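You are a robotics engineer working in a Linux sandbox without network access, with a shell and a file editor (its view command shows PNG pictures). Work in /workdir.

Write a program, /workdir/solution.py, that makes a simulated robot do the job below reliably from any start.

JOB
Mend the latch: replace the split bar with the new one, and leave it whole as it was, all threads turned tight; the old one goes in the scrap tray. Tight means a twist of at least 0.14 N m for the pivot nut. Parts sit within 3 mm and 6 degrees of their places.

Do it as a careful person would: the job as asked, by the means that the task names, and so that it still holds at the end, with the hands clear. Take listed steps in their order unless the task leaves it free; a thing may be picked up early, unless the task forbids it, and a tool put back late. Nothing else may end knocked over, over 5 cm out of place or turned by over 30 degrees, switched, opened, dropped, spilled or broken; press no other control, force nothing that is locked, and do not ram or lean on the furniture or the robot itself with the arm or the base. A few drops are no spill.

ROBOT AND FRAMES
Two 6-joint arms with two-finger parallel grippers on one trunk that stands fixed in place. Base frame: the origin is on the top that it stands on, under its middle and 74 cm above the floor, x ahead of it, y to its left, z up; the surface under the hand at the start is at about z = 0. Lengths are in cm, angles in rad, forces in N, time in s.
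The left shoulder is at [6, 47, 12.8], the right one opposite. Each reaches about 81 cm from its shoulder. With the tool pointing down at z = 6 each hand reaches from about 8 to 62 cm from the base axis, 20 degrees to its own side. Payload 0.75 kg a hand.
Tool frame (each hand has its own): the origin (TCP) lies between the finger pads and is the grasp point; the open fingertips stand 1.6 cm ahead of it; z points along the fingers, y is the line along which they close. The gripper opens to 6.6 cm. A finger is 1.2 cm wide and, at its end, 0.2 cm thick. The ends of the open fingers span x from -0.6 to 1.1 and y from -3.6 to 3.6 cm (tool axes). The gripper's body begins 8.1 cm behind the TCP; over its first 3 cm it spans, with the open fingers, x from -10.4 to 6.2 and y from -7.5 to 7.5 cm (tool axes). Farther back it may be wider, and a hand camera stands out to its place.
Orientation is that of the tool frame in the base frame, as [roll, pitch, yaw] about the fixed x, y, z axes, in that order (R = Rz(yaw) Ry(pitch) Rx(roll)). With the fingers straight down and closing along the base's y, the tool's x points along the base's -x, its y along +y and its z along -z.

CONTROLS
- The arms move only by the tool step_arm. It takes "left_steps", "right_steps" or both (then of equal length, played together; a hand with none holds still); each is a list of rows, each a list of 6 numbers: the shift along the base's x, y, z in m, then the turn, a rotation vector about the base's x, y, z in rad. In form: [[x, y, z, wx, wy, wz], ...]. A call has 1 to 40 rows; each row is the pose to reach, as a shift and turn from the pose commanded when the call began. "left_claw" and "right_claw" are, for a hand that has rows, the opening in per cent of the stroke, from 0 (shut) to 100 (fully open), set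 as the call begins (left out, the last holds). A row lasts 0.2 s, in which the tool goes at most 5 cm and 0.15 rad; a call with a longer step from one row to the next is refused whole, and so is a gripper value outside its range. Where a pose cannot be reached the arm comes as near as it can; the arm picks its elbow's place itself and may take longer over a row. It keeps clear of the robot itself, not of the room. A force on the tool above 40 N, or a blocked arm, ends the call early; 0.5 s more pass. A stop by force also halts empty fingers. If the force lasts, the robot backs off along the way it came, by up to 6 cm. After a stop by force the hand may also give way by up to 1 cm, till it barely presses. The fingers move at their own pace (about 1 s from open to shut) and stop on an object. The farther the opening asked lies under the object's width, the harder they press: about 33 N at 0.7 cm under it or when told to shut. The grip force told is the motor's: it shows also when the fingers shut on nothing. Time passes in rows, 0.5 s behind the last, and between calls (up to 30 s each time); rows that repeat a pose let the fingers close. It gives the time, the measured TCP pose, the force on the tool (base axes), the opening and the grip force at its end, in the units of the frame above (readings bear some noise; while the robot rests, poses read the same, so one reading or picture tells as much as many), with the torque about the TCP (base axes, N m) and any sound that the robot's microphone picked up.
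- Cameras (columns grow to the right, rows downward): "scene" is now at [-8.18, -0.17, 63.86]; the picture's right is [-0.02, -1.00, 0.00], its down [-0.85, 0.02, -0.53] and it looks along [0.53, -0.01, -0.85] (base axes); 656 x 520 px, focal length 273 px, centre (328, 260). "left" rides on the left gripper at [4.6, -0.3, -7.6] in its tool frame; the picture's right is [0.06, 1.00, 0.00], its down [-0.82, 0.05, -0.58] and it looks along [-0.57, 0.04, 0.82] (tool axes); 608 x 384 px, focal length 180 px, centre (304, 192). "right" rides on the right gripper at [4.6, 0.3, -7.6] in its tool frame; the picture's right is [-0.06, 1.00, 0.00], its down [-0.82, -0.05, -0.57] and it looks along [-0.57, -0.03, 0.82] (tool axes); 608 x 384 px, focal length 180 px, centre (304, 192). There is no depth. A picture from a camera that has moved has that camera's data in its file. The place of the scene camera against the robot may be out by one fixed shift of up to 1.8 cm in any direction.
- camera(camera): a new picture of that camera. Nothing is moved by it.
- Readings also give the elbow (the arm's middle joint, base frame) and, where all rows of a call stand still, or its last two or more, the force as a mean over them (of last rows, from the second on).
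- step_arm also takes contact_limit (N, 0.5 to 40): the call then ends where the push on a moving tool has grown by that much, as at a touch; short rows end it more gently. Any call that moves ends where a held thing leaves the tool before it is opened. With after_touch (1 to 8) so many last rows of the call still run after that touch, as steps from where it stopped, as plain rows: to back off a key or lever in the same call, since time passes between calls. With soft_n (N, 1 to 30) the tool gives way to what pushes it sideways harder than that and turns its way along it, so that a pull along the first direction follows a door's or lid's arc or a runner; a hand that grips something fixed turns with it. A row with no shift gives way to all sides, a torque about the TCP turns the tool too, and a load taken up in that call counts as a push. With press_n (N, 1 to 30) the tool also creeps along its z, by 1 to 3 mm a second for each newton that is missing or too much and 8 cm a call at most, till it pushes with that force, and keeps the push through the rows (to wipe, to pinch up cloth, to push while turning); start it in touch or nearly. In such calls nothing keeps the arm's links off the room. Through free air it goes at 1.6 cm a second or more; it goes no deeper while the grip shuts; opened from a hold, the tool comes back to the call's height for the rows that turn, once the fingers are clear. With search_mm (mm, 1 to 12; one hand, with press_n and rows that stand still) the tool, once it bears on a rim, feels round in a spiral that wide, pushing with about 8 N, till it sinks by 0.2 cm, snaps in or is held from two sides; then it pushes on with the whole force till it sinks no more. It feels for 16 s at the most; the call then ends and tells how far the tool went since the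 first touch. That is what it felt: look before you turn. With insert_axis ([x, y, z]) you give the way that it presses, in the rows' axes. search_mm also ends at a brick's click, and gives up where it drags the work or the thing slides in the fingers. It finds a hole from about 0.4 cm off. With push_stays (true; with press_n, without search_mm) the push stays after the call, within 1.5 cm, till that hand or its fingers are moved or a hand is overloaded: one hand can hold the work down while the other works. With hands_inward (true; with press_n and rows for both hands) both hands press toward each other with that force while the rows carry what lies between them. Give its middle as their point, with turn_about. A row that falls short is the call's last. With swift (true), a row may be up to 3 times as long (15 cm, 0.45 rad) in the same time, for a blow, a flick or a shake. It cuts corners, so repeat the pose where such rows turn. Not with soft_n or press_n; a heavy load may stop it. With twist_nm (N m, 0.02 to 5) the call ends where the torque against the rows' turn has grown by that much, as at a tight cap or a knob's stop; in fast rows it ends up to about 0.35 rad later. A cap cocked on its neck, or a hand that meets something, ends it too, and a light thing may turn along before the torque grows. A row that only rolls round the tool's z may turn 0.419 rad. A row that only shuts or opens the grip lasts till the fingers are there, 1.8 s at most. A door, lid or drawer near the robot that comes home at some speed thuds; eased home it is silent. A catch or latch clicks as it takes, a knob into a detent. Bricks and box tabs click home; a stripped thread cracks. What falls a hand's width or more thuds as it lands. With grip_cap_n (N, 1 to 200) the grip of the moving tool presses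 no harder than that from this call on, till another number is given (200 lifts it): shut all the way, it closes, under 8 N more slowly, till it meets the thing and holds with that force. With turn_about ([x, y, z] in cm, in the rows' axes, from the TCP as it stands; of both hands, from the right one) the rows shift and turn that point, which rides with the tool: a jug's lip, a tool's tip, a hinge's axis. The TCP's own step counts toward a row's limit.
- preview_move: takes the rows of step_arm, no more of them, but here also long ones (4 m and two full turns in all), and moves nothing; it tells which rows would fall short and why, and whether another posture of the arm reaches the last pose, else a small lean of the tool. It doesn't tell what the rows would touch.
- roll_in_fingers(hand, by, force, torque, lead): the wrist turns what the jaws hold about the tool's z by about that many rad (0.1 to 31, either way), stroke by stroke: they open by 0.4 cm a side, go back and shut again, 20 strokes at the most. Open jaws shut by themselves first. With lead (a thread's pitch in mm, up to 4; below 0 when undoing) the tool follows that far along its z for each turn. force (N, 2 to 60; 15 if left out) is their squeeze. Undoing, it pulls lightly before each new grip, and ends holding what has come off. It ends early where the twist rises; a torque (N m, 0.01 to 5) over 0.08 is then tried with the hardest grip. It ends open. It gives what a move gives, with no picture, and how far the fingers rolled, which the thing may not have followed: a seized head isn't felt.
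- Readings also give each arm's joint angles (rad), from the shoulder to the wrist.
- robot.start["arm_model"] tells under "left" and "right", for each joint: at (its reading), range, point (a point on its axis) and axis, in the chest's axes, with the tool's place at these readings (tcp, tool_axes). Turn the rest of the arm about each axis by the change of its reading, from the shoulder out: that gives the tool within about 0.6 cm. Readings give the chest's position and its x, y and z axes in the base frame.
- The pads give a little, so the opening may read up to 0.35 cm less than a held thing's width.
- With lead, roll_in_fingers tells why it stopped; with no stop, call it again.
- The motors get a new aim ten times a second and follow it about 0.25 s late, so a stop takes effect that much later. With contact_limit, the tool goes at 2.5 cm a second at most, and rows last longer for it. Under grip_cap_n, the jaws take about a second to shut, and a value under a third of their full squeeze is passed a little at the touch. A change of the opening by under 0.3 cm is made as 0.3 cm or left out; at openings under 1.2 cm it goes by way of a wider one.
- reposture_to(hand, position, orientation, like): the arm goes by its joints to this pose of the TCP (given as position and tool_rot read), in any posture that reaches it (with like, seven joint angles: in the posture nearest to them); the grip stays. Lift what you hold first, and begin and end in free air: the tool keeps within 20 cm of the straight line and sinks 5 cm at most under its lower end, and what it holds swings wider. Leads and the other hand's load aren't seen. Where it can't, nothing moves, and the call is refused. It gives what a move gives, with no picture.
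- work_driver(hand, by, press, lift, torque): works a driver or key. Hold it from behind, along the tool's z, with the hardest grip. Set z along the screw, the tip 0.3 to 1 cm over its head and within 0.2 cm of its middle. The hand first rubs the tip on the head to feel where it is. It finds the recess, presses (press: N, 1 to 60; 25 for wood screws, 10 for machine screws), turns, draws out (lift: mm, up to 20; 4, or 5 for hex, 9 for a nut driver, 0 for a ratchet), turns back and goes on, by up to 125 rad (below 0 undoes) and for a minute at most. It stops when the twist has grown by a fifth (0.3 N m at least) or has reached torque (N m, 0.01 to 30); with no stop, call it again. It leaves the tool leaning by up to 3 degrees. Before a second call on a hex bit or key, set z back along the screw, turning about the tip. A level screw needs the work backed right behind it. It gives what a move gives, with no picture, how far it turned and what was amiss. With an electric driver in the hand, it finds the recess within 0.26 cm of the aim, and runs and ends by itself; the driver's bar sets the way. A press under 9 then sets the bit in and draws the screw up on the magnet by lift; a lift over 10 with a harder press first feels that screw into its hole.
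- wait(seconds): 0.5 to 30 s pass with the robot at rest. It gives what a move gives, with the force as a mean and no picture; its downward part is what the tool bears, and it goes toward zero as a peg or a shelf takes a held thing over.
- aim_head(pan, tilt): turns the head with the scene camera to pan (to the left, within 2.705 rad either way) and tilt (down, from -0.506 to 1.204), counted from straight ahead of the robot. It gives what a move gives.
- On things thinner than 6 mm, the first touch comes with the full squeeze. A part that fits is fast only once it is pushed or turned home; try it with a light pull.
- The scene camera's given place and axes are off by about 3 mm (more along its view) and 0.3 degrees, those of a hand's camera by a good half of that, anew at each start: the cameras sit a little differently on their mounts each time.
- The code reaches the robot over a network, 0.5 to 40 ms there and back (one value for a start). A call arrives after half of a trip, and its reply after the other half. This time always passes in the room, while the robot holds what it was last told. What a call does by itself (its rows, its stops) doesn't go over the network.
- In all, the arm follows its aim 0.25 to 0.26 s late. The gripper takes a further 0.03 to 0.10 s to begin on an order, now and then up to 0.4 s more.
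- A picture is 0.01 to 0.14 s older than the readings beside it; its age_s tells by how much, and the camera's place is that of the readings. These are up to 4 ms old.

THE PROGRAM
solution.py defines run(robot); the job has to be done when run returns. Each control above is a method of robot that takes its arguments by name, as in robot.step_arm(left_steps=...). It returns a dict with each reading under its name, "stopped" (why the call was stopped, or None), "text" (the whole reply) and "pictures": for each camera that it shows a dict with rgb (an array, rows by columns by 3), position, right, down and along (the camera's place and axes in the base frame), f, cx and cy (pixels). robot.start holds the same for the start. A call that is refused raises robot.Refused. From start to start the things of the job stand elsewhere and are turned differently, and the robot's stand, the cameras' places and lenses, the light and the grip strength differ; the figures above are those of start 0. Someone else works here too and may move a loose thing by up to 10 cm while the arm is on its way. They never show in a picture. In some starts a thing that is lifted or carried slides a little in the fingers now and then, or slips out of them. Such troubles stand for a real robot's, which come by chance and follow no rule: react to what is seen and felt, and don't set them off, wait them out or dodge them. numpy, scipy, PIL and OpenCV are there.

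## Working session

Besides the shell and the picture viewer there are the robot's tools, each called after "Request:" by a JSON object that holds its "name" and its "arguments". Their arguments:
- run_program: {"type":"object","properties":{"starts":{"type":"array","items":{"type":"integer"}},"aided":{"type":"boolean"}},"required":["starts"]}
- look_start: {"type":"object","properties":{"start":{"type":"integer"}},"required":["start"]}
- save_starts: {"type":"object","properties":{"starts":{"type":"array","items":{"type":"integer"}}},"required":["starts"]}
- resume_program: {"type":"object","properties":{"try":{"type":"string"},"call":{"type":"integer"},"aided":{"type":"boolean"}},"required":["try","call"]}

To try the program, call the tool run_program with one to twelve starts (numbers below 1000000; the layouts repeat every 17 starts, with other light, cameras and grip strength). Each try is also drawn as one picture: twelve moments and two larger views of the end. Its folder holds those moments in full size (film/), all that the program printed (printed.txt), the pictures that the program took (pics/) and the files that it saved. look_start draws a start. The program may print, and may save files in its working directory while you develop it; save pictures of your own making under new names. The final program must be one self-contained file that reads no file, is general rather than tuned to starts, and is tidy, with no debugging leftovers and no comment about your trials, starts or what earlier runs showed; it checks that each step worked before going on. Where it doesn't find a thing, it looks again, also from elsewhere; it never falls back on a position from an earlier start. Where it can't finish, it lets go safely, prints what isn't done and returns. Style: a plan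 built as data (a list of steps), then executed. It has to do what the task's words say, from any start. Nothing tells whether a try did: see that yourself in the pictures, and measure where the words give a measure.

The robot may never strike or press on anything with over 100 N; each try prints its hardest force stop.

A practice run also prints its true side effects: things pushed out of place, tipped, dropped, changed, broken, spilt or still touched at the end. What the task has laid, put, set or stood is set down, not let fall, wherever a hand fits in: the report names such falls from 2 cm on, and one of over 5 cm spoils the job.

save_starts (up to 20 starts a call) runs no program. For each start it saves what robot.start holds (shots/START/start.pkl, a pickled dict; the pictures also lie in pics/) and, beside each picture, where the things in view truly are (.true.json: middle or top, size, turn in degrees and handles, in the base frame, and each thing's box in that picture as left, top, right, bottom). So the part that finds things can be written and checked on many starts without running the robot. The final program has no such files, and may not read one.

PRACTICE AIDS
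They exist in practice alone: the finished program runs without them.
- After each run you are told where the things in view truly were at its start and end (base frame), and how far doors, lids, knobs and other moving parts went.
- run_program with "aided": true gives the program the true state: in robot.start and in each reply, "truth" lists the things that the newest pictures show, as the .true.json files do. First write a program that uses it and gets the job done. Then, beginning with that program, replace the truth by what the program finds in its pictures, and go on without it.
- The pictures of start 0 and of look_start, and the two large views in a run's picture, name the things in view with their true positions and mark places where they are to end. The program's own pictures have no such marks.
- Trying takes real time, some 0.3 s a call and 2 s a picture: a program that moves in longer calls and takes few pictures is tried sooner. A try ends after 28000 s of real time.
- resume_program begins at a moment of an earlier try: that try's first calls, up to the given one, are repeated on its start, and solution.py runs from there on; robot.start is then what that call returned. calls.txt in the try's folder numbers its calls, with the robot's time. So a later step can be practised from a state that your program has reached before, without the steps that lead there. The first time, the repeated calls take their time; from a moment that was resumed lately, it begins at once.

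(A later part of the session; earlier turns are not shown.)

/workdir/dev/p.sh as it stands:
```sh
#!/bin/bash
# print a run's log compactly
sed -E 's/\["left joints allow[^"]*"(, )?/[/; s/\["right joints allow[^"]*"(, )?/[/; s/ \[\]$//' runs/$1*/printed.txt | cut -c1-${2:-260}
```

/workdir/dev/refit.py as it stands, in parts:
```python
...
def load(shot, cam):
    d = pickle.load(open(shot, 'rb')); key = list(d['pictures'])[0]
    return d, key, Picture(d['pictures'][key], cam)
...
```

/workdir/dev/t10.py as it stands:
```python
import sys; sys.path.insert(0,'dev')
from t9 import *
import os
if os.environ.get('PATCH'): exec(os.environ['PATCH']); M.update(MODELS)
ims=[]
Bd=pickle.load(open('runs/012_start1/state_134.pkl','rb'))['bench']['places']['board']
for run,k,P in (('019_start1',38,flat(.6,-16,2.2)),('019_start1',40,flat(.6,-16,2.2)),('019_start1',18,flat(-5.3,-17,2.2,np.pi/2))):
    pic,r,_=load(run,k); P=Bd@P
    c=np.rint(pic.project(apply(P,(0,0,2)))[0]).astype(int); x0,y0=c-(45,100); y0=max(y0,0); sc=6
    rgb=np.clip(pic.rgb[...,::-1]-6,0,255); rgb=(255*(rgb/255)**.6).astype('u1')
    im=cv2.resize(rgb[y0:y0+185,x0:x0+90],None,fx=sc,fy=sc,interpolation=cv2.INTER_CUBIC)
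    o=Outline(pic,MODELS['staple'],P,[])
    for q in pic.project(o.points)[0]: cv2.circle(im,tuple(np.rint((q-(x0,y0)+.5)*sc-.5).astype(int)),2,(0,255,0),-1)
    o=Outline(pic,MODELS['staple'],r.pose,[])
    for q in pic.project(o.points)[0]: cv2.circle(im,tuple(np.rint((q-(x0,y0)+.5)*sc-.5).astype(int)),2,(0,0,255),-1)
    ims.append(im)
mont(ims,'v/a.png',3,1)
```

Request:
{"name": "resume_program", "arguments": {"try": "020_start1", "call": 308, "aided": true}}

```text
start 1: the program ran to its end; ended at 531 s after 40 calls; force stops 0; side effects: latch nut is still touched; picture: runs/021_start1/film.png
truly, at the start (base frame, cm): new bar middle [14.8, 13.3, 2.0], turned 68.0 degrees; latch staple middle [38.3, 2.0, 3.6], turned -90.0 degrees; latch keeper middle [35.0, -6.6, 3.6], turned -90.0 degrees; pivot nut middle [37.7, 18.0, 4.9], turned -90.0 degrees; split bar middle [37.7, 6.0, 4.2], turned -90.0 degrees; latch scrap top [36.7, -22.0, 0.4], turned -90.0 degrees; scrap tray middle [36.7, -22.0, 1.5], turned -90.0 degrees; latch leaflet middle [58.7, 12.2, 13.3], turned -90.0 degrees; front shoe middle [24.4, 47.1, 2.5], turned -90.0 degrees; shoe spring middle [26.3, 52.9, 1.4], turned -90.0 degrees; shoe spring middle [22.5, 52.9, 1.4], turned -90.0 degrees
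truly, at the end (base frame, cm): new bar middle [37.9, 6.1, 4.2], turned -89.0 degrees; latch staple middle [38.3, 2.0, 3.7], turned -90.0 degrees; latch keeper middle [35.0, -6.6, 3.6], turned -90.0 degrees; pivot nut middle [37.7, 18.0, 4.9], turned 127.0 degrees; split bar middle [36.5, -22.1, 2.4], turned 180.0 degrees; latch scrap top [36.7, -22.0, 0.4], turned -90.0 degrees; latch leaflet middle [58.7, 12.2, 13.3], turned -90.0 degrees; scrap tray middle [36.7, -22.0, 1.5], turned -90.0 degrees; front shoe middle [24.4, 47.1, 2.5], turned -90.0 degrees; shoe spring middle [26.3, 52.9, 1.4], turned -90.0 degrees; shoe spring middle [22.5, 52.9, 1.4], turned -90.0 degrees
.7] y-90.0 t0 nut[37.7, 18.0, 4.9] y127.0 t0 split bar[36.5, -22.1, 2.4] y180.0 t0
#333 l t522 1x[ 0.    0.    0.    0.   -0.   -0.03]  p [37.82, 17.47, 5.93] r [3.1, -0.032, -0.127] F [2.9, -1.8, 0.8] T [0.14, 0.02, 0.41] w 3.0 
#334 l t523 1x[ 0.    0.    0.    0.   -0.   -0.03]  p [37.86, 17.46, 5.93] r [3.1, -0.035, -0.159] F [5.2, -4.2, -0.8] T [0.09, 0.02, 0.63] w 3.0 
#335 l t524 1x[ 0.    0.    0.    0.   -0.   -0.03]  p [37.92, 17.43, 5.92] r [3.1, -0.037, -0.181] F [4.4, -4.3, -1.5] T [0.07, -0.05, 0.82] w 3.0 
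#336 camera left new bar[37.9, 6.1, 4.2] y-89.0 t0 staple[38.3, 2.0, 3.7] y-90.0 t0 nut[37.7, 18.0, 4.9] y127.0 t0 split bar[36.5, -22.1, 2.4] y180.0 t0
#337 l t525 1x[ 0.    0.    0.    0.   -0.   -0.03]  p [37.98, 17.39, 5.93] r [3.101, -0.042, -0.236] F [3.9, -2.2, -1.4] T [-0.05, -0.17, 0.58] w 3.0 
#338 l t526 1x[ 0.    0.    0.    0.   -0.   -0.03]  p [38.0, 17.37, 5.93] r [3.1, -0.042, -0.255] F [5.0, -4.7, -1.3] T [0.17, -0.13, 0.83] w 2.96 
#339 l t526 1x[ 0.    0.    0.    0.   -0.   -0.03]  p [38.04, 17.33, 5.93] r [3.1, -0.047, -0.296] F [4.5, -4.2, -1.1] T [-0.34, -0.19, 0.55] w 2.92 
#340 camera left new bar[37.9, 6.1, 4.2] y-89.0 t0 staple[38.3, 2.0, 3.7] y-90.0 t0 nut[37.7, 18.0, 4.9] y127.0 t0 split bar[36.5, -22.1, 2.4] y180.0 t0
#341 l t527 1x[ 0.    0.    0.    0.   -0.   -0.03]  p [38.08, 17.28, 5.94] r [3.103, -0.049, -0.335] F [4.0, -3.8, -3.5] T [-0.28, -0.25, 0.35] w 2.89 
#342 l t528 1x[ 0.    0.    0.    0.   -0.   -0.03]  p [38.12, 17.23, 5.95] r [3.109, -0.052, -0.372] F [6.6, -6.4, -2.7] T [0.03, 0.02, 0.49] w 2.85 
#343 l t529 1x[ 0.    0.    0.    0.   -0.   -0.03]  p [38.14, 17.19, 5.95] r [3.11, -0.056, -0.403] F [8.2, -7.3, -2.1] T [0.06, 0.07, 0.52] w 2.85 
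#344 camera left new bar[37.9, 6.1, 4.2] y-89.0 t0 staple[38.3, 2.0, 3.7] y-90.0 t0 nut[37.7, 18.0, 4.9] y127.0 t0 split bar[36.5, -22.1, 2.4] y180.0 t0
#345 l t529 1x[ 0.    0.    0.    0.   -0.   -0.03]  p [38.19, 17.14, 5.97] r [3.112, -0.059, -0.442] F [10.0, -9.1, -1.6] T [0.14, 0.02, 0.6] w 2.81 
#346 l t530 1x[ 0.    0.    0.    0.   -0.   -0.03]  p [38.22, 17.08, 5.98] r [3.115, -0.064, -0.482] F [10.9, -9.7, -0.5] T [0.13, 0.12, 0.17] w 2.81 
#347 l t531 1x[ 0.    0.    0.    0.   -0.   -0.03]  p [38.23, 17.05, 5.98] r [3.115, -0.067, -0.503] F [9.9, -9.9, -2.8] T [0.24, -0.11, 0.86] w 2.77 
#348 camera left new bar[37.9, 6.1, 4.2] y-89.0 t0 staple[38.3, 2.0, 3.7] y-90.0 t0 nut[37.7, 18.0, 4.9] y127.0 t0 split bar[36.5, -22.1, 2.4] y180.0 t0
```

```bash
cd /workdir && dev/p.sh 021_start1 | sed -E 's/new bar.*nut/nut/' | cut -c1-170
```

```text
#309 l t508 1x[ 0.    0.    0.    0.   -0.   -0.03]  p [37.39, 17.5, 5.89] r [3.105, 0.004, 0.487] F [-0.4, -0.4, -1.3] T [0.09, 0.01, 0.26] w 3.0 
#310 l t509 1x[ 0.    0.    0.    0.   -0.   -0.03]  p [37.39, 17.5, 5.89] r [3.103, 0.002, 0.448] F [3.1, -3.5, 1.4] T [0.23, 0.06, 0.29] w 3.0 
#311 l t510 1x[ 0.    0.    0.    0.   -0.   -0.03]  p [37.39, 17.5, 5.89] r [3.103, 0.002, 0.421] F [4.3, -3.7, 3.6] T [0.22, 0.07, 0.3] w 3.0 
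#312 camera left nut[37.7, 18.0, 4.9] y135.0 t0 split bar[36.5, -22.1, 2.4] y180.0 t0
#313 l t511 1x[ 0.    0.    0.    0.   -0.   -0.03]  p [37.39, 17.51, 5.89] r [3.103, 0.002, 0.384] F [0.4, -2.0, 0.7] T [0.23, -0.04, 0.31] w 3.0 
#314 l t511 1x[ 0.    0.    0.    0.   -0.   -0.03]  p [37.39, 17.51, 5.89] r [3.103, 0.0, 0.347] F [1.2, -2.5, 0.3] T [0.31, 0.0, 0.31] w 3.0 
#315 l t512 1x[ 0.    0.    0.    0.   -0.   -0.03]  p [37.39, 17.51, 5.89] r [3.101, 0.0, 0.314] F [3.2, -3.2, 1.1] T [0.33, 0.03, 0.32] w 3.0 
#316 camera left nut[37.7, 18.0, 4.9] y129.0 t0 split bar[36.5, -22.1, 2.4] y180.0 t0
#317 l t513 1x[ 0.    0.    0.    0.   -0.   -0.03]  p [37.39, 17.53, 5.89] r [3.101, 0.0, 0.283] F [-1.1, 0.9, -0.2] T [0.14, -0.11, 0.39] w 3.0 
#318 l t514 1x[ 0.    0.    0.    0.   -0.   -0.03]  p [37.42, 17.54, 5.88] r [3.1, 0.0, 0.26] F [-2.8, 1.7, 0.1] T [0.01, 0.06, 0.69] w 3.03 
#319 l t514 1x[ 0.    0.    0.    0.   -0.   -0.03]  p [37.46, 17.55, 5.87] r [3.1, -0.003, 0.23] F [1.6, -1.5, 1.2] T [0.06, 0.19, 0.66] w 3.03 
#320 camera left nut[37.7, 18.0, 4.9] y127.0 t0 split bar[36.5, -22.1, 2.4] y180.0 t0
#321 l t515 1x[ 0.    0.    0.    0.   -0.   -0.03]  p [37.52, 17.57, 5.9] r [3.1, -0.007, 0.189] F [2.1, -1.7, 0.6] T [0.12, 0.12, 0.55] w 3.03 
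#322 l t516 1x[ 0.    0.    0.    0.   -0.   -0.03]  p [37.59, 17.56, 5.89] r [3.1, -0.011, 0.148] F [1.8, -1.6, 0.2] T [0.09, 0.11, 0.47] w 3.03 
#323 l t517 1x[ 0.    0.    0.    0.   -0.   -0.03]  p [37.63, 17.56, 5.89] r [3.099, -0.014, 0.119] F [3.2, -3.2, -0.3] T [0.08, 0.13, 0.42] w 3.03 
#324 camera left nut[37.7, 18.0, 4.9] y127.0 t0 split bar[36.5, -22.1, 2.4] y180.0 t0
#325 l t518 1x[ 0.    0.    0.    0.   -0.   -0.03]  p [37.69, 17.58, 5.9] r [3.1, -0.018, 0.077] F [1.6, -1.1, 0.7] T [0.22, 0.09, 0.45] w 3.03 
#326 l t518 1x[ 0.    0.    0.    0.   -0.   -0.03]  p [37.71, 17.57, 5.91] r [3.1, -0.019, 0.043] F [1.7, -2.1, 0.5] T [0.2, 0.03, 0.47] w 3.03 
#327 l t519 1x[ 0.    0.    0.    0.   -0.   -0.03]  p [37.72, 17.57, 5.91] r [3.1, -0.021, 0.01] F [2.5, -1.6, 0.5] T [0.17, 0.02, 0.45] w 3.03 
#328 camera left nut[37.7, 18.0, 4.9] y127.0 t0 split bar[36.5, -22.1, 2.4] y180.0 t0
#329 l t520 1x[ 0.    0.    0.    0.   -0.   -0.03]  p [37.73, 17.56, 5.91] r [3.1, -0.023, -0.026] F [1.5, -1.7, 0.7] T [0.1, -0.12, 0.33] w 3.03 
#330 l t521 1x[ 0.    0.    0.    0.   -0.   -0.03]  p [37.73, 17.54, 5.91] r [3.1, -0.024, -0.059] F [5.2, -4.6, 0.2] T [0.26, 0.04, 0.44] w 3.07 
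#331 l t521 1x[ 0.    0.    0.    0.   -0.   -0.03]  p [37.78, 17.51, 5.92] r [3.099, -0.028, -0.098] F [4.5, -4.1, -0.8] T [0.21, 0.03, 0.36] w 3.03 
#332 camera left nut[37.7, 18.0, 4.9] y127.0 t0 split bar[36.5, -22.1, 2.4] y180.0 t0
#333 l t522 1x[ 0.    0.    0.    0.   -0.   -0.03]  p [37.82, 17.47, 5.93] r [3.1, -0.032, -0.127] F [2.9, -1.8, 0.8] T [0.14, 0.02, 0.41] w 3.0 
#334 l t523 1x[ 0.    0.    0.    0.   -0.   -0.03]  p [37.86, 17.46, 5.93] r [3.1, -0.035, -0.159] F [5.2, -4.2, -0.8] T [0.09, 0.02, 0.63] w 3.0 
#335 l t524 1x[ 0.    0.    0.    0.   -0.   -0.03]  p [37.92, 17.43, 5.92] r [3.1, -0.037, -0.181] F [4.4, -4.3, -1.5] T [0.07, -0.05, 0.82] w 3.0 
#336 camera left nut[37.7, 18.0, 4.9] y127.0 t0 split bar[36.5, -22.1, 2.4] y180.0 t0
#337 l t525 1x[ 0.    0.    0.    0.   -0.   -0.03]  p [37.98, 17.39, 5.93] r [3.101, -0.042, -0.236] F [3.9, -2.2, -1.4] T [-0.05, -0.17, 0.58] w 3.0 
#338 l t526 1x[ 0.    0.    0.    0.   -0.   -0.03]  p [38.0, 17.37, 5.93] r [3.1, -0.042, -0.255] F [5.0, -4.7, -1.3] T [0.17, -0.13, 0.83] w 2.96 
#339 l t526 1x[ 0.    0.    0.    0.   -0.   -0.03]  p [38.04, 17.33, 5.93] r [3.1, -0.047, -0.296] F [4.5, -4.2, -1.1] T [-0.34, -0.19, 0.55] w 2.92 
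#340 camera left nut[37.7, 18.0, 4.9] y127.0 t0 split bar[36.5, -22.1, 2.4] y180.0 t0
#341 l t527 1x[ 0.    0.    0.    0.   -0.   -0.03]  p [38.08, 17.28, 5.94] r [3.103, -0.049, -0.335] F [4.0, -3.8, -3.5] T [-0.28, -0.25, 0.35] w 2.89 
#342 l t528 1x[ 0.    0.    0.    0.   -0.   -0.03]  p [38.12, 17.23, 5.95] r [3.109, -0.052, -0.372] F [6.6, -6.4, -2.7] T [0.03, 0.02, 0.49] w 2.85 
#343 l t529 1x[ 0.    0.    0.    0.   -0.   -0.03]  p [38.14, 17.19, 5.95] r [3.11, -0.056, -0.403] F [8.2, -7.3, -2.1] T [0.06, 0.07, 0.52] w 2.85 
#344 camera left nut[37.7, 18.0, 4.9] y127.0 t0 split bar[36.5, -22.1, 2.4] y180.0 t0
#345 l t529 1x[ 0.    0.    0.    0.   -0.   -0.03]  p [38.19, 17.14, 5.97] r [3.112, -0.059, -0.442] F [10.0, -9.1, -1.6] T [0.14, 0.02, 0.6] w 2.81 
#346 l t530 1x[ 0.    0.    0.    0.   -0.   -0.03]  p [38.22, 17.08, 5.98] r [3.115, -0.064, -0.482] F [10.9, -9.7, -0.5] T [0.13, 0.12, 0.17] w 2.81 
#347 l t531 1x[ 0.    0.    0.    0.   -0.   -0.03]  p [38.23, 17.05, 5.98] r [3.115, -0.067, -0.503] F [9.9, -9.9, -2.8] T [0.24, -0.11, 0.86] w 2.77 
#348 camera left nut[37.7, 18.0, 4.9] y127.0 t0 split bar[36.5, -22.1, 2.4] y180.0 t0
```

```bash
cd /workdir && dev/p.sh 019_start1 230 | sed -n '/state 203/,$p' | sed -E 's/new bar\[[^]]*\] y[-0-9.]* t[0-9]* //; s/split bar.*//' ; dev/p.sh 020_start1 230 | head -40 | sed -E 's/new bar\[[^]]*\] y[-0-9.]* t[0-9]* //; s/split bar.*//'
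```

```text
=== state 203 staple over
#204 camera left staple[38.1, 2.3, 7.1] y-90.0 t2 nut[32.4, 21.0, 3.5] y-51.0 t0 
     fit21 board sup 0.94 ext 246 at [37.11 16.93 -0.01] yaw -0.4 tilt 0.5 change [ 0.18 -0.23 -0.03] [ 0.08 -0.48 -0.23]
     fit22 staple sup 0.91 ext 89 at [37.13  1.52  5.68] yaw 0.2 tilt 2.8 change [-0.05  0.01  0.3 ] [-0.04  2.51  0.  ]
#205 l t303 2x[-0.3  -0.57 -0.73 -0.02 -0.05 -0.01]  p [37.47, 1.25, 7.61] r [-3.11, 0.108, -3.115] F [6.7, -10.5, -1.0] T [0.07, 0.04, -0.07] w 2.29 
#206 l t304 2x[ 0.37  0.41  0.95 -0.01 -0.01 -0.  ]  p [37.41, 1.42, 8.56] r [-3.105, 0.117, -3.117] F [6.4, -11.3, -0.1] T [0.1, 0.02, 0.07] w 2.29 
#207 camera left staple[38.1, 2.0, 6.0] y-90.0 t1 nut[32.4, 21.0, 3.5] y-51.0 t0 
     fit23 board sup 0.94 ext 193 at [36.78 17.11  0.01] yaw -0.1 tilt 0.2 change [ 0.03 -0.03  0.  ] [0.01 0.16 0.04]
     fit24 staple sup 0.91 ext 89 at [37.28  1.24  4.66] yaw 0.1 tilt 0.5 change [0.   0.   0.02] [ 0.01 -0.1  -0.01]
#208 l t307 9x[-0.32 -0.25 -1.98  0.02  0.02 -0.01]  p [37.52, 1.2, 8.22] r [-3.094, 0.115, -3.117] F [1.8, -0.4, 1.4] T [0.04, 0.08, -0.07] w 2.29 
#209 l t309 9x[ 0.    0.18 -0.39  0.01  0.01 -0.  ]  p [37.41, 1.42, 7.84] r [-3.105, 0.11, -3.122] F [-0.1, 0.7, 1.7] T [-0.08, 0.03, 0.07] w 2.29 
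#210 l t310 2x[ 0.    0.   -0.25  0.    0.    0.  ]  p [37.44, 1.39, 7.67] r [-3.103, 0.11, -3.122] F [0.6, -0.9, 1.9] T [0.0, 0.09, 0.06] w 2.29 
#211 l t311 2x[ 0.    0.   -0.25  0.    0.    0.  ]  p [37.43, 1.39, 7.37] r [-3.103, 0.11, -3.122] F [0.3, -0.6, 2.6] T [0.06, 0.08, 0.04] w 2.29 
#212 l t312 2x[ 0.    0.   -0.25  0.    0.    0.  ]  p [37.49, 1.34, 7.24] r [-3.102, 0.114, -3.124] F [0.8, -0.8, 3.4] T [-0.01, 0.08, 0.03] w 2.29 
#213 l t313 2x[ 0.    0.   -0.25  0.    0.    0.  ]  p [37.47, 1.4, 6.85] r [-3.102, 0.115, -3.126] F [3.1, -3.4, 2.8] T [0.01, 0.04, 0.03] w 2.29 
#214 l t314 2x[ 0.    0.   -0.25  0.    0.    0.  ]  p [37.47, 1.41, 6.83] r [-3.102, 0.115, -3.126] F [1.5, -1.8, 2.9] T [0.01, -0.01, 0.07] w 2.29 
#215 l t315 2x[ 0.    0.   -0.25  0.    0.    0.  ]  p [37.5, 1.4, 6.6] r [-3.102, 0.115, -3.126] F [1.5, -0.7, 3.7] T [-0.01, 0.02, 0.01] w 2.29 
#216 l t316 2x[ 0.    0.   -0.25  0.    0.    0.  ]  p [37.5, 1.39, 6.29] r [-3.102, 0.115, -3.126] F [1.2, -1.3, 1.7] T [0.0, 0.03, 0.04] w 2.29 
#217 l t317 2x[ 0.    0.   -0.25  0.    0.    0.  ]  p [37.49, 1.4, 6.19] r [-3.102, 0.115, -3.126] F [2.8, -5.8, 8.2] T [0.15, 0.1, 0.06] w 2.29 
#218 camera left staple[38.3, 2.0, 3.7] y-91.0 t1 nut[32.4, 21.0, 3.5] y-51.0 t0 
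     fit25 board sup 0.86 ext 152 at [36.85 17.1   0.03] yaw -0.3 tilt 0.4 change [ 0.07 -0.07 -0.03] [ 0.24  0.27 -0.09]
     fit26 staple sup 0.77 ext 74 at [37.52  1.23  2.63] yaw -1.1 tilt 5.3 change [ 0.07 -0.04 -0.29] [ 0.2  -4.58  0.62]
   == staple [  0.78 -15.91   2.63] [-0.53 -5.24 -0.91]
=== state 218 staple on
#219 l t318 3x[ 0.   0.  -0.3  0.   0.   0. ]  p [37.49, 1.4, 6.18] r [-3.1, 0.115, -3.126] F [0.8, -1.9, 9.7] T [0.21, 0.12, 0.06] w 2.29 
#220 camera left staple[38.3, 2.0, 3.7] y-91.0 t1 nut[32.4, 21.0, 3.5] y-51.0 t0 
     fit27 board sup 0.85 ext 152 at [36.8  17.14  0.01] yaw -0.2 tilt 0.0 change [ 0.01 -0.01  0.  ] [ 0.02  0.02 -0.04]
     fit28 staple sup 0.76 ext 73 at [37.51  1.23  2.64] yaw -1.1 tilt 5.2 change [ 0.    0.   -0.02] [0.1  0.11 0.07]
   == staple [  0.77 -15.91   2.64] [-0.67 -5.17 -0.95]
#221 l t320 3x[ 0.   0.  -0.3  0.   0.   0. ]  p [37.5, 1.41, 6.17] r [-3.096, 0.119, -3.126] F [-1.9, 1.5, 11.2] T [0.09, 0.09, -0.02] w 2.29 
#222 camera left staple[38.3, 2.0, 3.7] y-91.0 t1 nut[32.4, 21.0, 3.5] y-51.0 t0 
     fit29 board sup 0.85 ext 150 at [36.73 17.16 -0.02] yaw -0.1 tilt 0.1 change [-0.02  0.02 -0.  ] [-0.06  0.02  0.11]
     fit30 staple sup 0.78 ext 74 at [37.57  1.2   2.58] yaw -1.0 tilt 5.6 change [-0.    0.    0.05] [ 0.11 -0.17 -0.25]
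   == staple [  0.83 -15.95   2.58] [-0.98 -5.54 -0.85]
#223 l t321 3x[ 0.   0.  -0.3  0.   0.   0. ]  p [37.51, 1.41, 6.17] r [-3.096, 0.121, -3.126] F [-0.8, 1.5, 13.0] T [0.24, 0.21, 0.02] w 2.29 
#224 camera left staple[38.3, 2.0, 3.7] y-91.0 t1 nut[32.4, 21.0, 3.5] y-51.0 t0 
     fit31 board sup 0.85 ext 150 at [36.82 17.13  0.01] yaw -0.2 tilt 0.1 change [ 0.03 -0.02 -0.  ] [ 0.06  0.04 -0.05]
     fit32 staple sup 0.77 ext 73 at [37.57  1.21  2.57] yaw -0.8 tilt 5.7 change [-0.    0.    0.02] [ 0.08  0.03 -0.06]
   == staple [  0.83 -15.94   2.57] [-1.12 -5.59 -0.71]
#225 l t323 3x[ 0.   0.  -0.3  0.   0.   0. ]  p [37.53, 1.39, 6.15] r [-3.095, 0.121, -3.124] F [-2.8, 3.8, 15.9] T [0.33, 0.25, 0.11] w 2.29 
#226 camera left staple[38.3, 2.0, 3.6] y-90.0 t1 nut[32.4, 21.0, 3.5] y-51.0 t0 
     fit33 board sup 0.83 ext 146 at [36.79 17.14 -0.  ] yaw -0.2 tilt 0.1 change [ 0.01 -0.01 -0.01] [ 0.03  0.05 -0.02]
     fit34 staple sup 0.77 ext 73 at [37.55  1.2   2.59] yaw -0.7 tilt 5.3 change [-0.    0.   -0.03] [0.03 0.56 0.  ]
   == staple [  0.81 -15.94   2.59] [-1.23 -5.16 -0.55]
#227 l t325 3x[ 0.   0.  -0.3  0.   0.   0. ]  p [37.55, 1.36, 6.15] r [-3.095, 0.122, -3.124] F [-2.5, 4.7, 19.3] T [0.38, 0.29, 0.04] w 2.29 
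#228 camera left staple[38.3, 2.0, 3.6] y-90.0 t1 nut[32.4, 21.0, 3.5] y-51.0 t0 
     fit35 board sup 0.83 ext 146 at [36.79 17.12  0.03] yaw -0.2 tilt 0.0 change [ 0.01 -0.02  0.03] [ 0.01  0.01 -0.01]
     fit36 staple sup 0.74 ext 72 at [37.52  1.19  2.63] yaw -0.7 tilt 4.8 change [-0.01  0.   -0.05] [0.04 0.58 0.02]
   == staple [  0.78 -15.96   2.63] [-1.31 -4.64 -0.55]
#229 l t326 3x[ 0.   0.  -0.3  0.   0.   0. ]  p [37.57, 1.39, 6.01] r [-3.095, 0.122, -3.124] F [-3.2, 4.9, 22.6] T [0.42, 0.31, 0.09] w 2.29 ['heard: snap']
#230 camera left staple[38.3, 2.0, 3.6] y-90.0 t0 nut[32.4, 21.0, 3.5] y-51.0 t0 
     fit37 board sup 0.82 ext 144 at [36.74 17.15 -0.05] yaw -0.1 tilt 0.1 change [-0.03  0.02 -0.03] [-0.05 -0.02  0.05]
     fit38 staple sup 0.73 ext 71 at [37.55  1.19  2.58] yaw -0.8 tilt 4.6 change [-0.02 -0.   -0.06] [0.09 0.29 0.05]
   == staple [  0.81 -15.95   2.58] [-1.34 -4.39 -0.69]
#231 l t328 2x[0. 0. 2. 0. 0. 0.]  p [37.57, 1.39, 6.03] r [-3.102, 0.117, -3.124] F [-4.7, 6.1, 0.8] T [-0.32, -0.17, 0.0] w 2.29 
#232 l t329 1x[0. 0. 0. 0. 0. 0.] {'left_claw': 59.09090909090909} p [37.44, 1.45, 5.96] r [-3.105, 0.11, -3.123] F [-0.7, 2.1, 1.6] T [-0.02, -0.07, 0.01] w 3.89 
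#233 l t330 4x[ 0.03 -0.06  6.22 -0.02 -0.01 -0.01]  p [37.42, 1.52, 10.33] r [-3.124, 0.103, -3.134] F [0.1, -0.6, -2.6] T [-0.05, -0.08, 0.07] w 3.89 
#234 camera left staple[38.3, 2.0, 3.6] y-90.0 t0 nut[32.4, 21.0, 3.5] y-51.0 t0 
     fit39 board sup 0.95 ext 243 at [36.78 17.25 -0.02] yaw -0.2 tilt 0.6 change [-0.12  0.16  0.07] [-0.3  -0.56 -0.05]
     fit40 staple sup 0.81 ext 78 at [37.65  1.1   1.98] yaw -0.1 tilt 3.3 change [ 0.08 -0.03 -0.59] [0.01 0.87 0.66]
   == staple [  0.91 -16.04   1.98] [-0.99 -3.15  0.04]
=== state 234 staple in
#235 l t334 14x[-5.29 18.79 -0.65  0.08  0.05 -1.15] {'left_claw': 68.18181818181819} p [32.1, 19.94, 11.63] r [-3.112, 0.035, 2.002] F [3.2, -3.8, 0.3] T [0.01, -0.06, 0.06] w 4.48 
#236 camera left staple[38.3, 2.0, 3.6] y-90.0 t0 nut[32.4, 21.0, 3.5] y-51.0 t0 
     fit41 board sup 0.98 ext 123 at [36.85 17.44 -0.05] yaw 0.3 tilt 0.3 change [ 0.01  0.19 -0.05] [ 0.29 -0.15  0.47]
     fit42 nut sup 0.99 ext 16 at [31.45 20.18  2.27] yaw 113.3 tilt 0.5 change [ 0.15 -0.01 -0.21] [-0.05  0.15 -0.01]
#237 l t336 3x[-0.36  0.55 -3.58  0.02 -0.03  0.01]  p [31.93, 20.78, 8.47] r [3.14, 0.041, 2.007] F [1.2, -0.2, 1.9] T [0.03, 0.06, -0.07] w 4.48 
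#238 l t337 2x[ 0.19 -0.66 -0.14 -0.   -0.    0.  ]  p [31.82, 20.53, 7.91] r [-3.14, 0.028, 2.007] F [-3.9, 4.1, 0.0] T [0.05, 0.09, -0.09] w 4.48 
#239 camera left staple[38.3, 2.0, 3.6] y-90.0 t0 nut[32.4, 21.0, 3.5] y-51.0 t0 
     fit43 board sup 0.97 ext 118 at [36.76 17.12 -0.03] yaw -0.2 tilt 0.1 change [-0.04 -0.01 -0.04] [-0.09 -0.03 -0.01]
     fit44 nut sup 0.98 ext 13 at [31.47 20.16  2.21] yaw 113.3 tilt 0.5 change [-0.02 -0.01 -0.06] [-0.03  0.02 -0.  ]
#240 l t340 3x[-0.38  0.23 -3.87  0.01  0.    0.  ] {'contact_limit': 20} p [31.71, 20.3, 4.39] r [3.14, 0.035, 2.007] F [1.1, -0.4, 2.9] T [0.08, 0.06, -0.06] w 4.48 
#241 l t341 1x[0. 0. 0. 0. 0. 0.] {'left_claw': 0.0} p [31.71, 20.3, 4.29] r [3.14, 0.037, 2.005] F [1.9, -1.5, 4.9] T [0.1, 0.04, -0.04] w 3.0 
#242 l t343 7x[ 0.38 -0.39  4.36 -0.02 -0.02 -0.  ]  p [31.67, 20.27, 7.63] r [3.14, 0.033, 2.006] F [1.1, -0.2, -3.9] T [-0.06, -0.03, -0.03] w 3.0 
#243 camera left staple[38.3, 2.0, 3.6] y-90.0 t0 nut[32.0, 20.8, 6.8] y-51.0 t0 
     fit45 board sup 0.98 ext 88 at [36.79 17.12  0.01] yaw -0.2 tilt 0.0 change [ 0.01 -0.03  0.01] [ 0.   -0.01  0.02]
     fit46 nut sup 0.91 ext 16 at [31.08 19.97  5.49] yaw 113.2 tilt 0.7 change [ 0.06 -0.29  0.09] [0.28 0.02 0.  ]
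#244 l t345 5x[ 5.78 -2.59 -0.81  0.01  0.01  0.12]  p [37.45, 17.24, 7.34] r [3.14, 0.043, 2.12] F [-5.2, 4.1, -1.6] T [-0.13, -0.06, -0.07] w 3.0 
#245 camera left staple[38.3, 2.0, 3.6] y-90.0 t0 nut[37.7, 17.7, 6.5] y-44.0 t0 
     fit47 board sup 1.00 ext 112 at [36.84 17.21  0.  ] yaw -0.2 tilt 0.3 change [0.03 0.04 0.  ] [ 0.22 -0.18 -0.03]
     fit48 nut sup 0.96 ext 17 at [36.84 16.8   5.13] yaw 119.8 tilt 0.3 change [-0.06 -0.01  0.05] [-0.01 -0.06 -0.  ]
=== state 245 nut over
#246 l t350 25x[-0.31  0.16  0.63 -0.11  0.13  2.8 ]  p [37.18, 17.6, 7.44] r [-3.136, -0.017, -1.358] F [-0.9, 1.0, -2.7] T [-0.02, -0.08, -0.07] w 3.0 
#247 l t351 3x[-0.24 -0.39  0.6  -0.02 -0.    0.22]  p [37.14, 17.23, 7.8] r [-3.137, -0.035, -1.134] F [2.9, -2.4, -2.5] T [0.0, 0.07, -0.06] w 3.0 
#248 camera left staple[38.3, 2.0, 3.7] y-90.0 t0 nut[37.4, 17.8, 6.9] y129.0 t4 
     fit1 board sup 1.00 ext 97 at [37.13 17.31 -0.01] yaw -0.2 tilt 0.2 change [ 0.32  0.16 -0.01] [-0.02 -0.2   0.02]
     fit2 nut sup 0.84 ext 27 at [36.47 16.98  5.67] yaw -66.7 tilt 0.5 change [-0.01 -0.03 -0.07] [ 0.05  0.03 -0.  ]
#249 camera left staple[38.3, 2.0, 3.7] y-90.0 t0 nut[37.4, 17.8, 6.9] y129.0 t4 
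     fit3 board sup 1.00 ext 97 at [36.79 17.15 -0.01] yaw -0.2 tilt 0.1 change [ 0.03  0.01 -0.01] [-0.04  0.14  0.02]
     fit4 nut sup 0.85 ext 27 at [36.46 16.97  5.7 ] yaw -66.8 tilt 0.5 change [ 0.01  0.   -0.02] [-0.01  0.02  0.  ]
#250 l t355 9x[ 0.44  0.45 -1.5   0.01  0.01  0.  ]  p [37.44, 17.27, 7.51] r [-3.136, -0.047, -1.131] F [-1.8, 0.4, 1.3] T [-0.09, -0.03, 0.07] w 3.0 
#251 l t357 9x[-0.2   0.1  -0.24  0.    0.01 -0.  ]  p [37.39, 17.36, 7.35] r [-3.138, -0.042, -1.133] F [-1.2, 0.2, 1.8] T [-0.01, 0.0, 0.05] w 3.0 
#252 l t359 9x[-0.15  0.01 -0.08  0.    0.   -0.  ]  p [37.13, 17.43, 7.37] r [-3.135, -0.042, -1.136] F [-0.8, -0.3, 2.1] T [0.06, 0.01, 0.03] w 3.0 
#253 l t362 9x[ 0.11 -0.06 -0.1   0.    0.01  0.  ]  p [37.21, 17.28, 7.12] r [3.142, -0.042, -1.131] F [0.5, -1.7, 2.6] T [0.02, 0.05, 0.06] w 3.0 
#254 l t363 2x[ 0.    0.   -0.25  0.    0.    0.  ]  p [37.21, 17.34, 6.95] r [3.142, -0.04, -1.131] F [-0.6, -0.6, 2.7] T [0.04, 0.09, 0.04] w 3.0 
#255 l t364 2x[ 0.    0.   -0.25  0.    0.    0.  ]  p [37.19, 17.36, 6.75] r [3.142, -0.04, -1.131] F [1.2, -1.1, 2.7] T [0.01, 0.06, 0.08] w 3.0 
#256 l t364 2x[ 0.    0.   -0.25  0.    0.    0.  ]  p [37.2, 17.36, 6.74] r [3.141, -0.042, -1.131] F [-1.4, 1.0, 7.1] T [0.1, 0.13, 0.06] w 3.0 
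#257 camera left staple[38.3, 2.0, 3.7] y-90.0 t0 nut[37.5, 17.9, 5.9] y129.0 t4 
     fit5 board sup 1.00 ext 97 at [36.79 17.16  0.01] yaw -0.1 tilt 0.1 change [-0.01  0.01  0.01] [ 0.02 -0.06  0.03]
     fit6 nut sup 0.79 ext 26 at [36.54 17.06  4.64] yaw -66.6 tilt 0.3 change [ 0.01 -0.   -0.01] [ 0.02 -0.01  0.  ]
#258 l t367 8x[ 0.07  0.02  0.    0.   -0.   -0.  ]  p [37.45, 17.46, 6.55] r [-3.131, -0.045, -1.138] F [-0.6, 1.3, 4.0] T [0.08, -0.25, 0.02] w 3.0 
#259 l t368 2x[ 0.    0.   -0.25  0.    0.    0.  ]  p [37.45, 17.46, 6.54] r [-3.133, -0.045, -1.138] F [-1.6, 2.4, 7.5] T [0.06, -0.13, -0.04] w 3.0 
#260 camera left staple[38.3, 2.0, 3.7] y-90.0 t0 nut[37.7, 18.0, 5.7] y129.0 t0 
     fit7 board sup 1.00 ext 98 at [36.8  17.15  0.  ] yaw -0.2 tilt 0.2 change [-0.01  0.01  0.  ] [-0.02 -0.15 -0.02]
     fit8 nut sup 0.78 ext 25 at [36.82 17.14  4.45] yaw -67.0 tilt 0.1 change [0.02 0.01 0.01] [-0.11  0.06  0.  ]
   == nut [ 0.04 -0.    4.45] [ -0.11  -0.02 -66.78] roll 2.749257015885653
=== state 260 nut on
#261 l t375 28x[ 0.    0.    0.    0.13 -0.2  -5.49]  p [37.5, 17.51, 6.39] r [3.117, -0.033, -0.339] F [0.4, -0.1, 7.2] T [0.14, 0.03, 0.1] w 3.0 
#262 camera left staple[38.3, 2.0, 3.7] y-90.0 t0 nut[37.7, 18.0, 5.5] y175.0 t0 
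     fit9 board sup 1.00 ext 99 at [36.66 17.24 -0.03] yaw -0.3 tilt 0.5 change [-0.07  0.09 -0.02] [ 0.05  0.5  -0.14]
     fit10 nut sup 0.81 ext 26 at [36.72 17.16  4.33] yaw -21.2 tilt 0.1 change [-0.04  0.01  0.01] [-0.16  0.03 -0.01]
   == nut [-0.07  0.01  4.33] [  0.01  -0.13 -21.05] roll -2.734986748045688
#263 l t377 5x[0. 0. 0. 0. 0. 0.] {'press_n': 4, 'insert_axis': [0, 0, 1]} p [37.5, 17.51, 6.41] r [3.119, -0.03, -0.344] F [1.7, -1.4, -8.7] T [-0.22, -0.23, 0.06] w 3.0 
#264 l t378 5x[0. 0. 0. 0. 0. 0.] {'press_n': 4, 'insert_axis': [0, 0, 1]} p [37.5, 17.51, 6.41] r [3.119, -0.03, -0.344] F [1.2, -1.3, -6.8] T [-0.17, -0.21, 0.07] w 3.0 
#265 l t380 5x[0. 0. 0. 0. 0. 0.] {'press_n': 4, 'insert_axis': [0, 0, 1]} p [37.49, 17.51, 6.41] r [3.119, -0.028, -0.344] F [2.0, -1.8, -8.2] T [-0.2, -0.2, 0.09] w 3.0 
comes off False
#266 camera left staple[38.3, 2.0, 3.7] y-90.0 t0 nut[37.7, 18.0, 5.5] y175.0 t0 
     fit11 board sup 1.00 ext 99 at [36.8  17.14  0.02] yaw -0.0 tilt 0.0 change [ 0.01 -0.01  0.02] [0.02 0.02 0.15]
     fit12 nut sup 0.81 ext 26 at [36.7  17.15  4.33] yaw -21.5 tilt 0.0 change [0.   0.   0.01] [-0.15  0.09 -0.  ]
   == nut [-0.08  0.01  4.33] [ -0.03   0.02 -21.31] roll -2.7394137422163536
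=== state 266 nut started
#267 l t381 1x[0. 0. 0. 0. 0. 0.] {'left_claw': 68.18181818181819} p [37.28, 17.67, 6.45] r [3.126, -0.016, -0.344] F [1.5, -1.4, -0.7] T [-0.03, -0.04, -0.02] w 4.48 
```

```bash
cd /workdir && python3 dev/refit.py staple runs/010_start1 runs/011_start1 runs/012_start1 runs/019_start1; python3 - <<'EOF'
import json
d=json.load(open('/workdir/shots/1/pics/000_scene.true.json'))
for t in d['things']: print({k:v for k,v in t.items()})
EOF
```

```text
012_start1/fit_004.pkl sup 0.96 ext 105 err [-0.07  0.06  0.07] yaw -89.6 (true -90.0) tilt 1.0 (true 1)
012_start1/fit_006.pkl sup 0.94 ext  96 err [-0.13 -0.07 -0.07] yaw -180.7 (true 180.0) tilt 2.7 (true 2)
012_start1/fit_008.pkl sup 0.81 ext  96 err [-0.07  0.19  0.28] yaw -180.3 (true 180.0) tilt 0.8 (true 0)
019_start1/fit_016.pkl sup 0.83 ext  86 err [-0.08  0.22  0.43] yaw -180.4 (true 180.0) tilt 2.2 (true 0)
019_start1/fit_018.pkl sup 0.86 ext 105 err [-0.08  0.24  0.26] yaw -180.4 (true 180.0) tilt 2.8 (true 0)
019_start1/fit_020.pkl sup 0.93 ext  90 err [ 0.   -0.   -0.04] yaw -179.7 (true -180.0) tilt 1.8 (true 1)
019_start1/fit_022.pkl sup 0.91 ext  97 err [-0.02  0.04 -0.02] yaw -89.8 (true -90.0) tilt 3.2 (true 2)
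019_start1/fit_024.pkl sup 0.93 ext  99 err [0.05 0.09 0.05] yaw -90.0 (true -90.0) tilt 0.1 (true 1)
019_start1/fit_026.pkl sup 0.76 ext  80 err [0.1  0.09 0.11] yaw -90.6 (true -91.0) tilt 7.2 (true 1)
019_start1/fit_028.pkl sup 0.76 ext  80 err [0.09 0.09 0.12] yaw -90.6 (true -91.0) tilt 7.3 (true 1)
019_start1/fit_030.pkl sup 0.78 ext  82 err [0.14 0.07 0.08] yaw -90.6 (true -91.0) tilt 7.5 (true 1)
019_start1/fit_032.pkl sup 0.77 ext  81 err [0.14 0.08 0.07] yaw -90.5 (true -91.0) tilt 7.5 (true 1)
019_start1/fit_034.pkl sup 0.75 ext  79 err [0.16 0.08 0.15] yaw -90.2 (true -90.0) tilt 7.6 (true 1)
019_start1/fit_036.pkl sup 0.74 ext  78 err [0.16 0.06 0.14] yaw -90.1 (true -90.0) tilt 7.6 (true 1)
019_start1/fit_038.pkl sup 0.75 ext  79 err [0.21 0.07 0.08] yaw -90.2 (true -90.0) tilt 7.5 (true 0)
019_start1/fit_040.pkl sup 0.79 ext  86 err [ 0.18 -0.02 -0.19] yaw -90.1 (true -90.0) tilt 3.5 (true 0)
{'name': 'new bar', 'centre': [14.8, 13.3, 2.0], 'size': [27.0, 2.8, 4.0], 'yaw': 68.0, 'tilt': 0, 'foot_top_z': [0.0, 4.0], 'box': [224, 275, 339, 340]}
{'name': 'latch staple', 'centre': [38.3, 2.0, 3.6], 'size': [2.4, 8.4, 2.7], 'yaw': -90.0, 'tilt': 0, 'foot_top_z': [2.2, 4.9], 'box': [333, 198, 345, 232]}
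{'name': 'latch keeper', 'centre': [35.0, -6.6, 3.6], 'size': [2.4, 6.3, 2.7], 'yaw': -90.0, 'tilt': 0, 'foot_top_z': [2.2, 4.9], 'box': [369, 214, 380, 242]}
{'name': 'pivot nut', 'centre': [37.7, 18.0, 4.9], 'size': [3.6, 3.6, 2.5], 'yaw': -90.0, 'tilt': 0, 'foot_top_z': [3.7, 6.2], 'box': [265, 201, 282, 219]}
{'name': 'split bar', 'centre': [37.7, 6.0, 4.2], 'size': [27.0, 2.8, 4.0], 'yaw': -90.0, 'tilt': 0, 'foot_top_z': [2.2, 6.2], 'box': [267, 206, 370, 226]}
{'name': 'latch scrap', 'top': [36.7, -22.0, 0.4], 'size': [9.4, 29.4], 'yaw': -90.0}
{'name': 'scrap tray', 'centre': [36.7, -22.0, 1.5], 'size': [10.0, 30.0, 3.0], 'yaw': -90.0, 'tilt': 0, 'foot_top_z': [0.0, 3.0], 'box': [412, 181, 468, 290]}
{'name': 'latch leaflet', 'centre': [58.7, 12.2, 13.3], 'size': [42.0, 19.3, 26.5], 'yaw': -90.0, 'tilt': 0, 'foot_top_z': [0.0, 26.5], 'box': [217, 53, 399, 192]}
{'name': 'front shoe', 'centre': [24.4, 47.1, 2.5], 'size': [5.8, 8.1, 3.3], 'yaw': -90.0, 'tilt': 0, 'foot_top_z': [0.8, 4.1], 'box': [117, 235, 157, 269]}
{'name': 'shoe spring', 'centre': [26.3, 52.9, 1.4], 'size': [1.4, 1.4, 1.7], 'yaw': -90.0, 'tilt': 0, 'foot_top_z': [0.6, 2.3], 'box': [117, 243, 125, 251]}
{'name': 'shoe spring', 'centre': [22.5, 52.9, 1.4], 'size': [1.4, 1.4, 1.7], 'yaw': -90.0, 'tilt': 0, 'foot_top_z': [0.6, 2.3], 'box': [110, 257, 119, 265]}
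```

```bash
cd /workdir && cat dev/t9.py && python3 dev/t10.py
```

```text
import sys,pickle,glob,cv2,numpy as np
src='\n'.join(open(f).read() for f in sorted(glob.glob('/workdir/src/*.py'))); exec(src)
sys.path.insert(0,'dev'); from mont import mont
M={**MODELS,**FINGERS}
def load(run,k):
    n,cam,name,guess,pivot,spread,others,carried=pickle.load(open('runs/%s/fit_%03d.pkl'%(run,k),'rb'))
    d=pickle.load(open('runs/%s/shot_%03d.pkl'%(run,n),'rb'))
    pic=Picture(list(d['pictures'].values())[0],cam)
    r=fit(pic,M[name],guess,pivot,spread,[(M[a],b) for a,b in others],[(M[a],b) for a,b in carried])
    return pic,r,name
def draw(pic,circles,centre,half=24,sc=12):
    c=np.rint(pic.project(np.array(centre))[0]).astype(int); x0,y0=c-half
    rgb=np.pad(np.clip(pic.rgb[...,::-1]-6,0,255).astype('u1'),((50,50),(50,50),(0,0)))
    im=cv2.resize(rgb[y0+50:y0+50+2*half,x0+50:x0+50+2*half],None,fx=sc,fy=sc,interpolation=cv2.INTER_CUBIC)
    for P,x,y,z,r,col in circles:
        a=np.linspace(0,2*np.pi,25)
        for q in pic.project(apply(P,np.c_[x+r*np.cos(a),y+r*np.sin(a),0*a+z]))[0]:
            cv2.circle(im,tuple(np.rint((q-(x0,y0)+.5)*sc-.5).astype(int)),2,col,-1)
    return im
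if __name__=='__main__':
    ims=[]
    G,R,B=(0,255,0),(0,0,255),(255,0,0)
    for k in (1,2):
        pic,r,_=load('014_start1',k); P=r.pose
        ims.append(draw(pic,[(P,0,0,2.2,.4,G),(P,0,0,3.6,.4,R),(P,0,0,4.7,.4,B)],apply(P,(0,0,3.4))))
    pic,r,_=load('014_start1',3); P=r.pose
    ims.append(draw(pic,[(P,3.72,-16,2.2,.36,G),(P,3.72,-16,3.35,.36,R)],apply(P,(3.72,-16,3))))
    for run,k in (('012_start1',12),('012_start1',14),('012_start1',16),('016_start1',8),('015_start1',6),('015_start1',8)):
        pic,r,_=load(run,k); P=r.pose
        Bd=pickle.load(open('runs/012_start1/state_134.pkl','rb'))['bench']['places']['board']
        ims.append(draw(pic,[(P,0,0,1.48,.5,G),(P,0,0,0,.5,R),(Bd,0,0,4.7,.4,B)],apply(P,(0,0,1.4))))
    mont(ims,'v/a.png',3,1)
```

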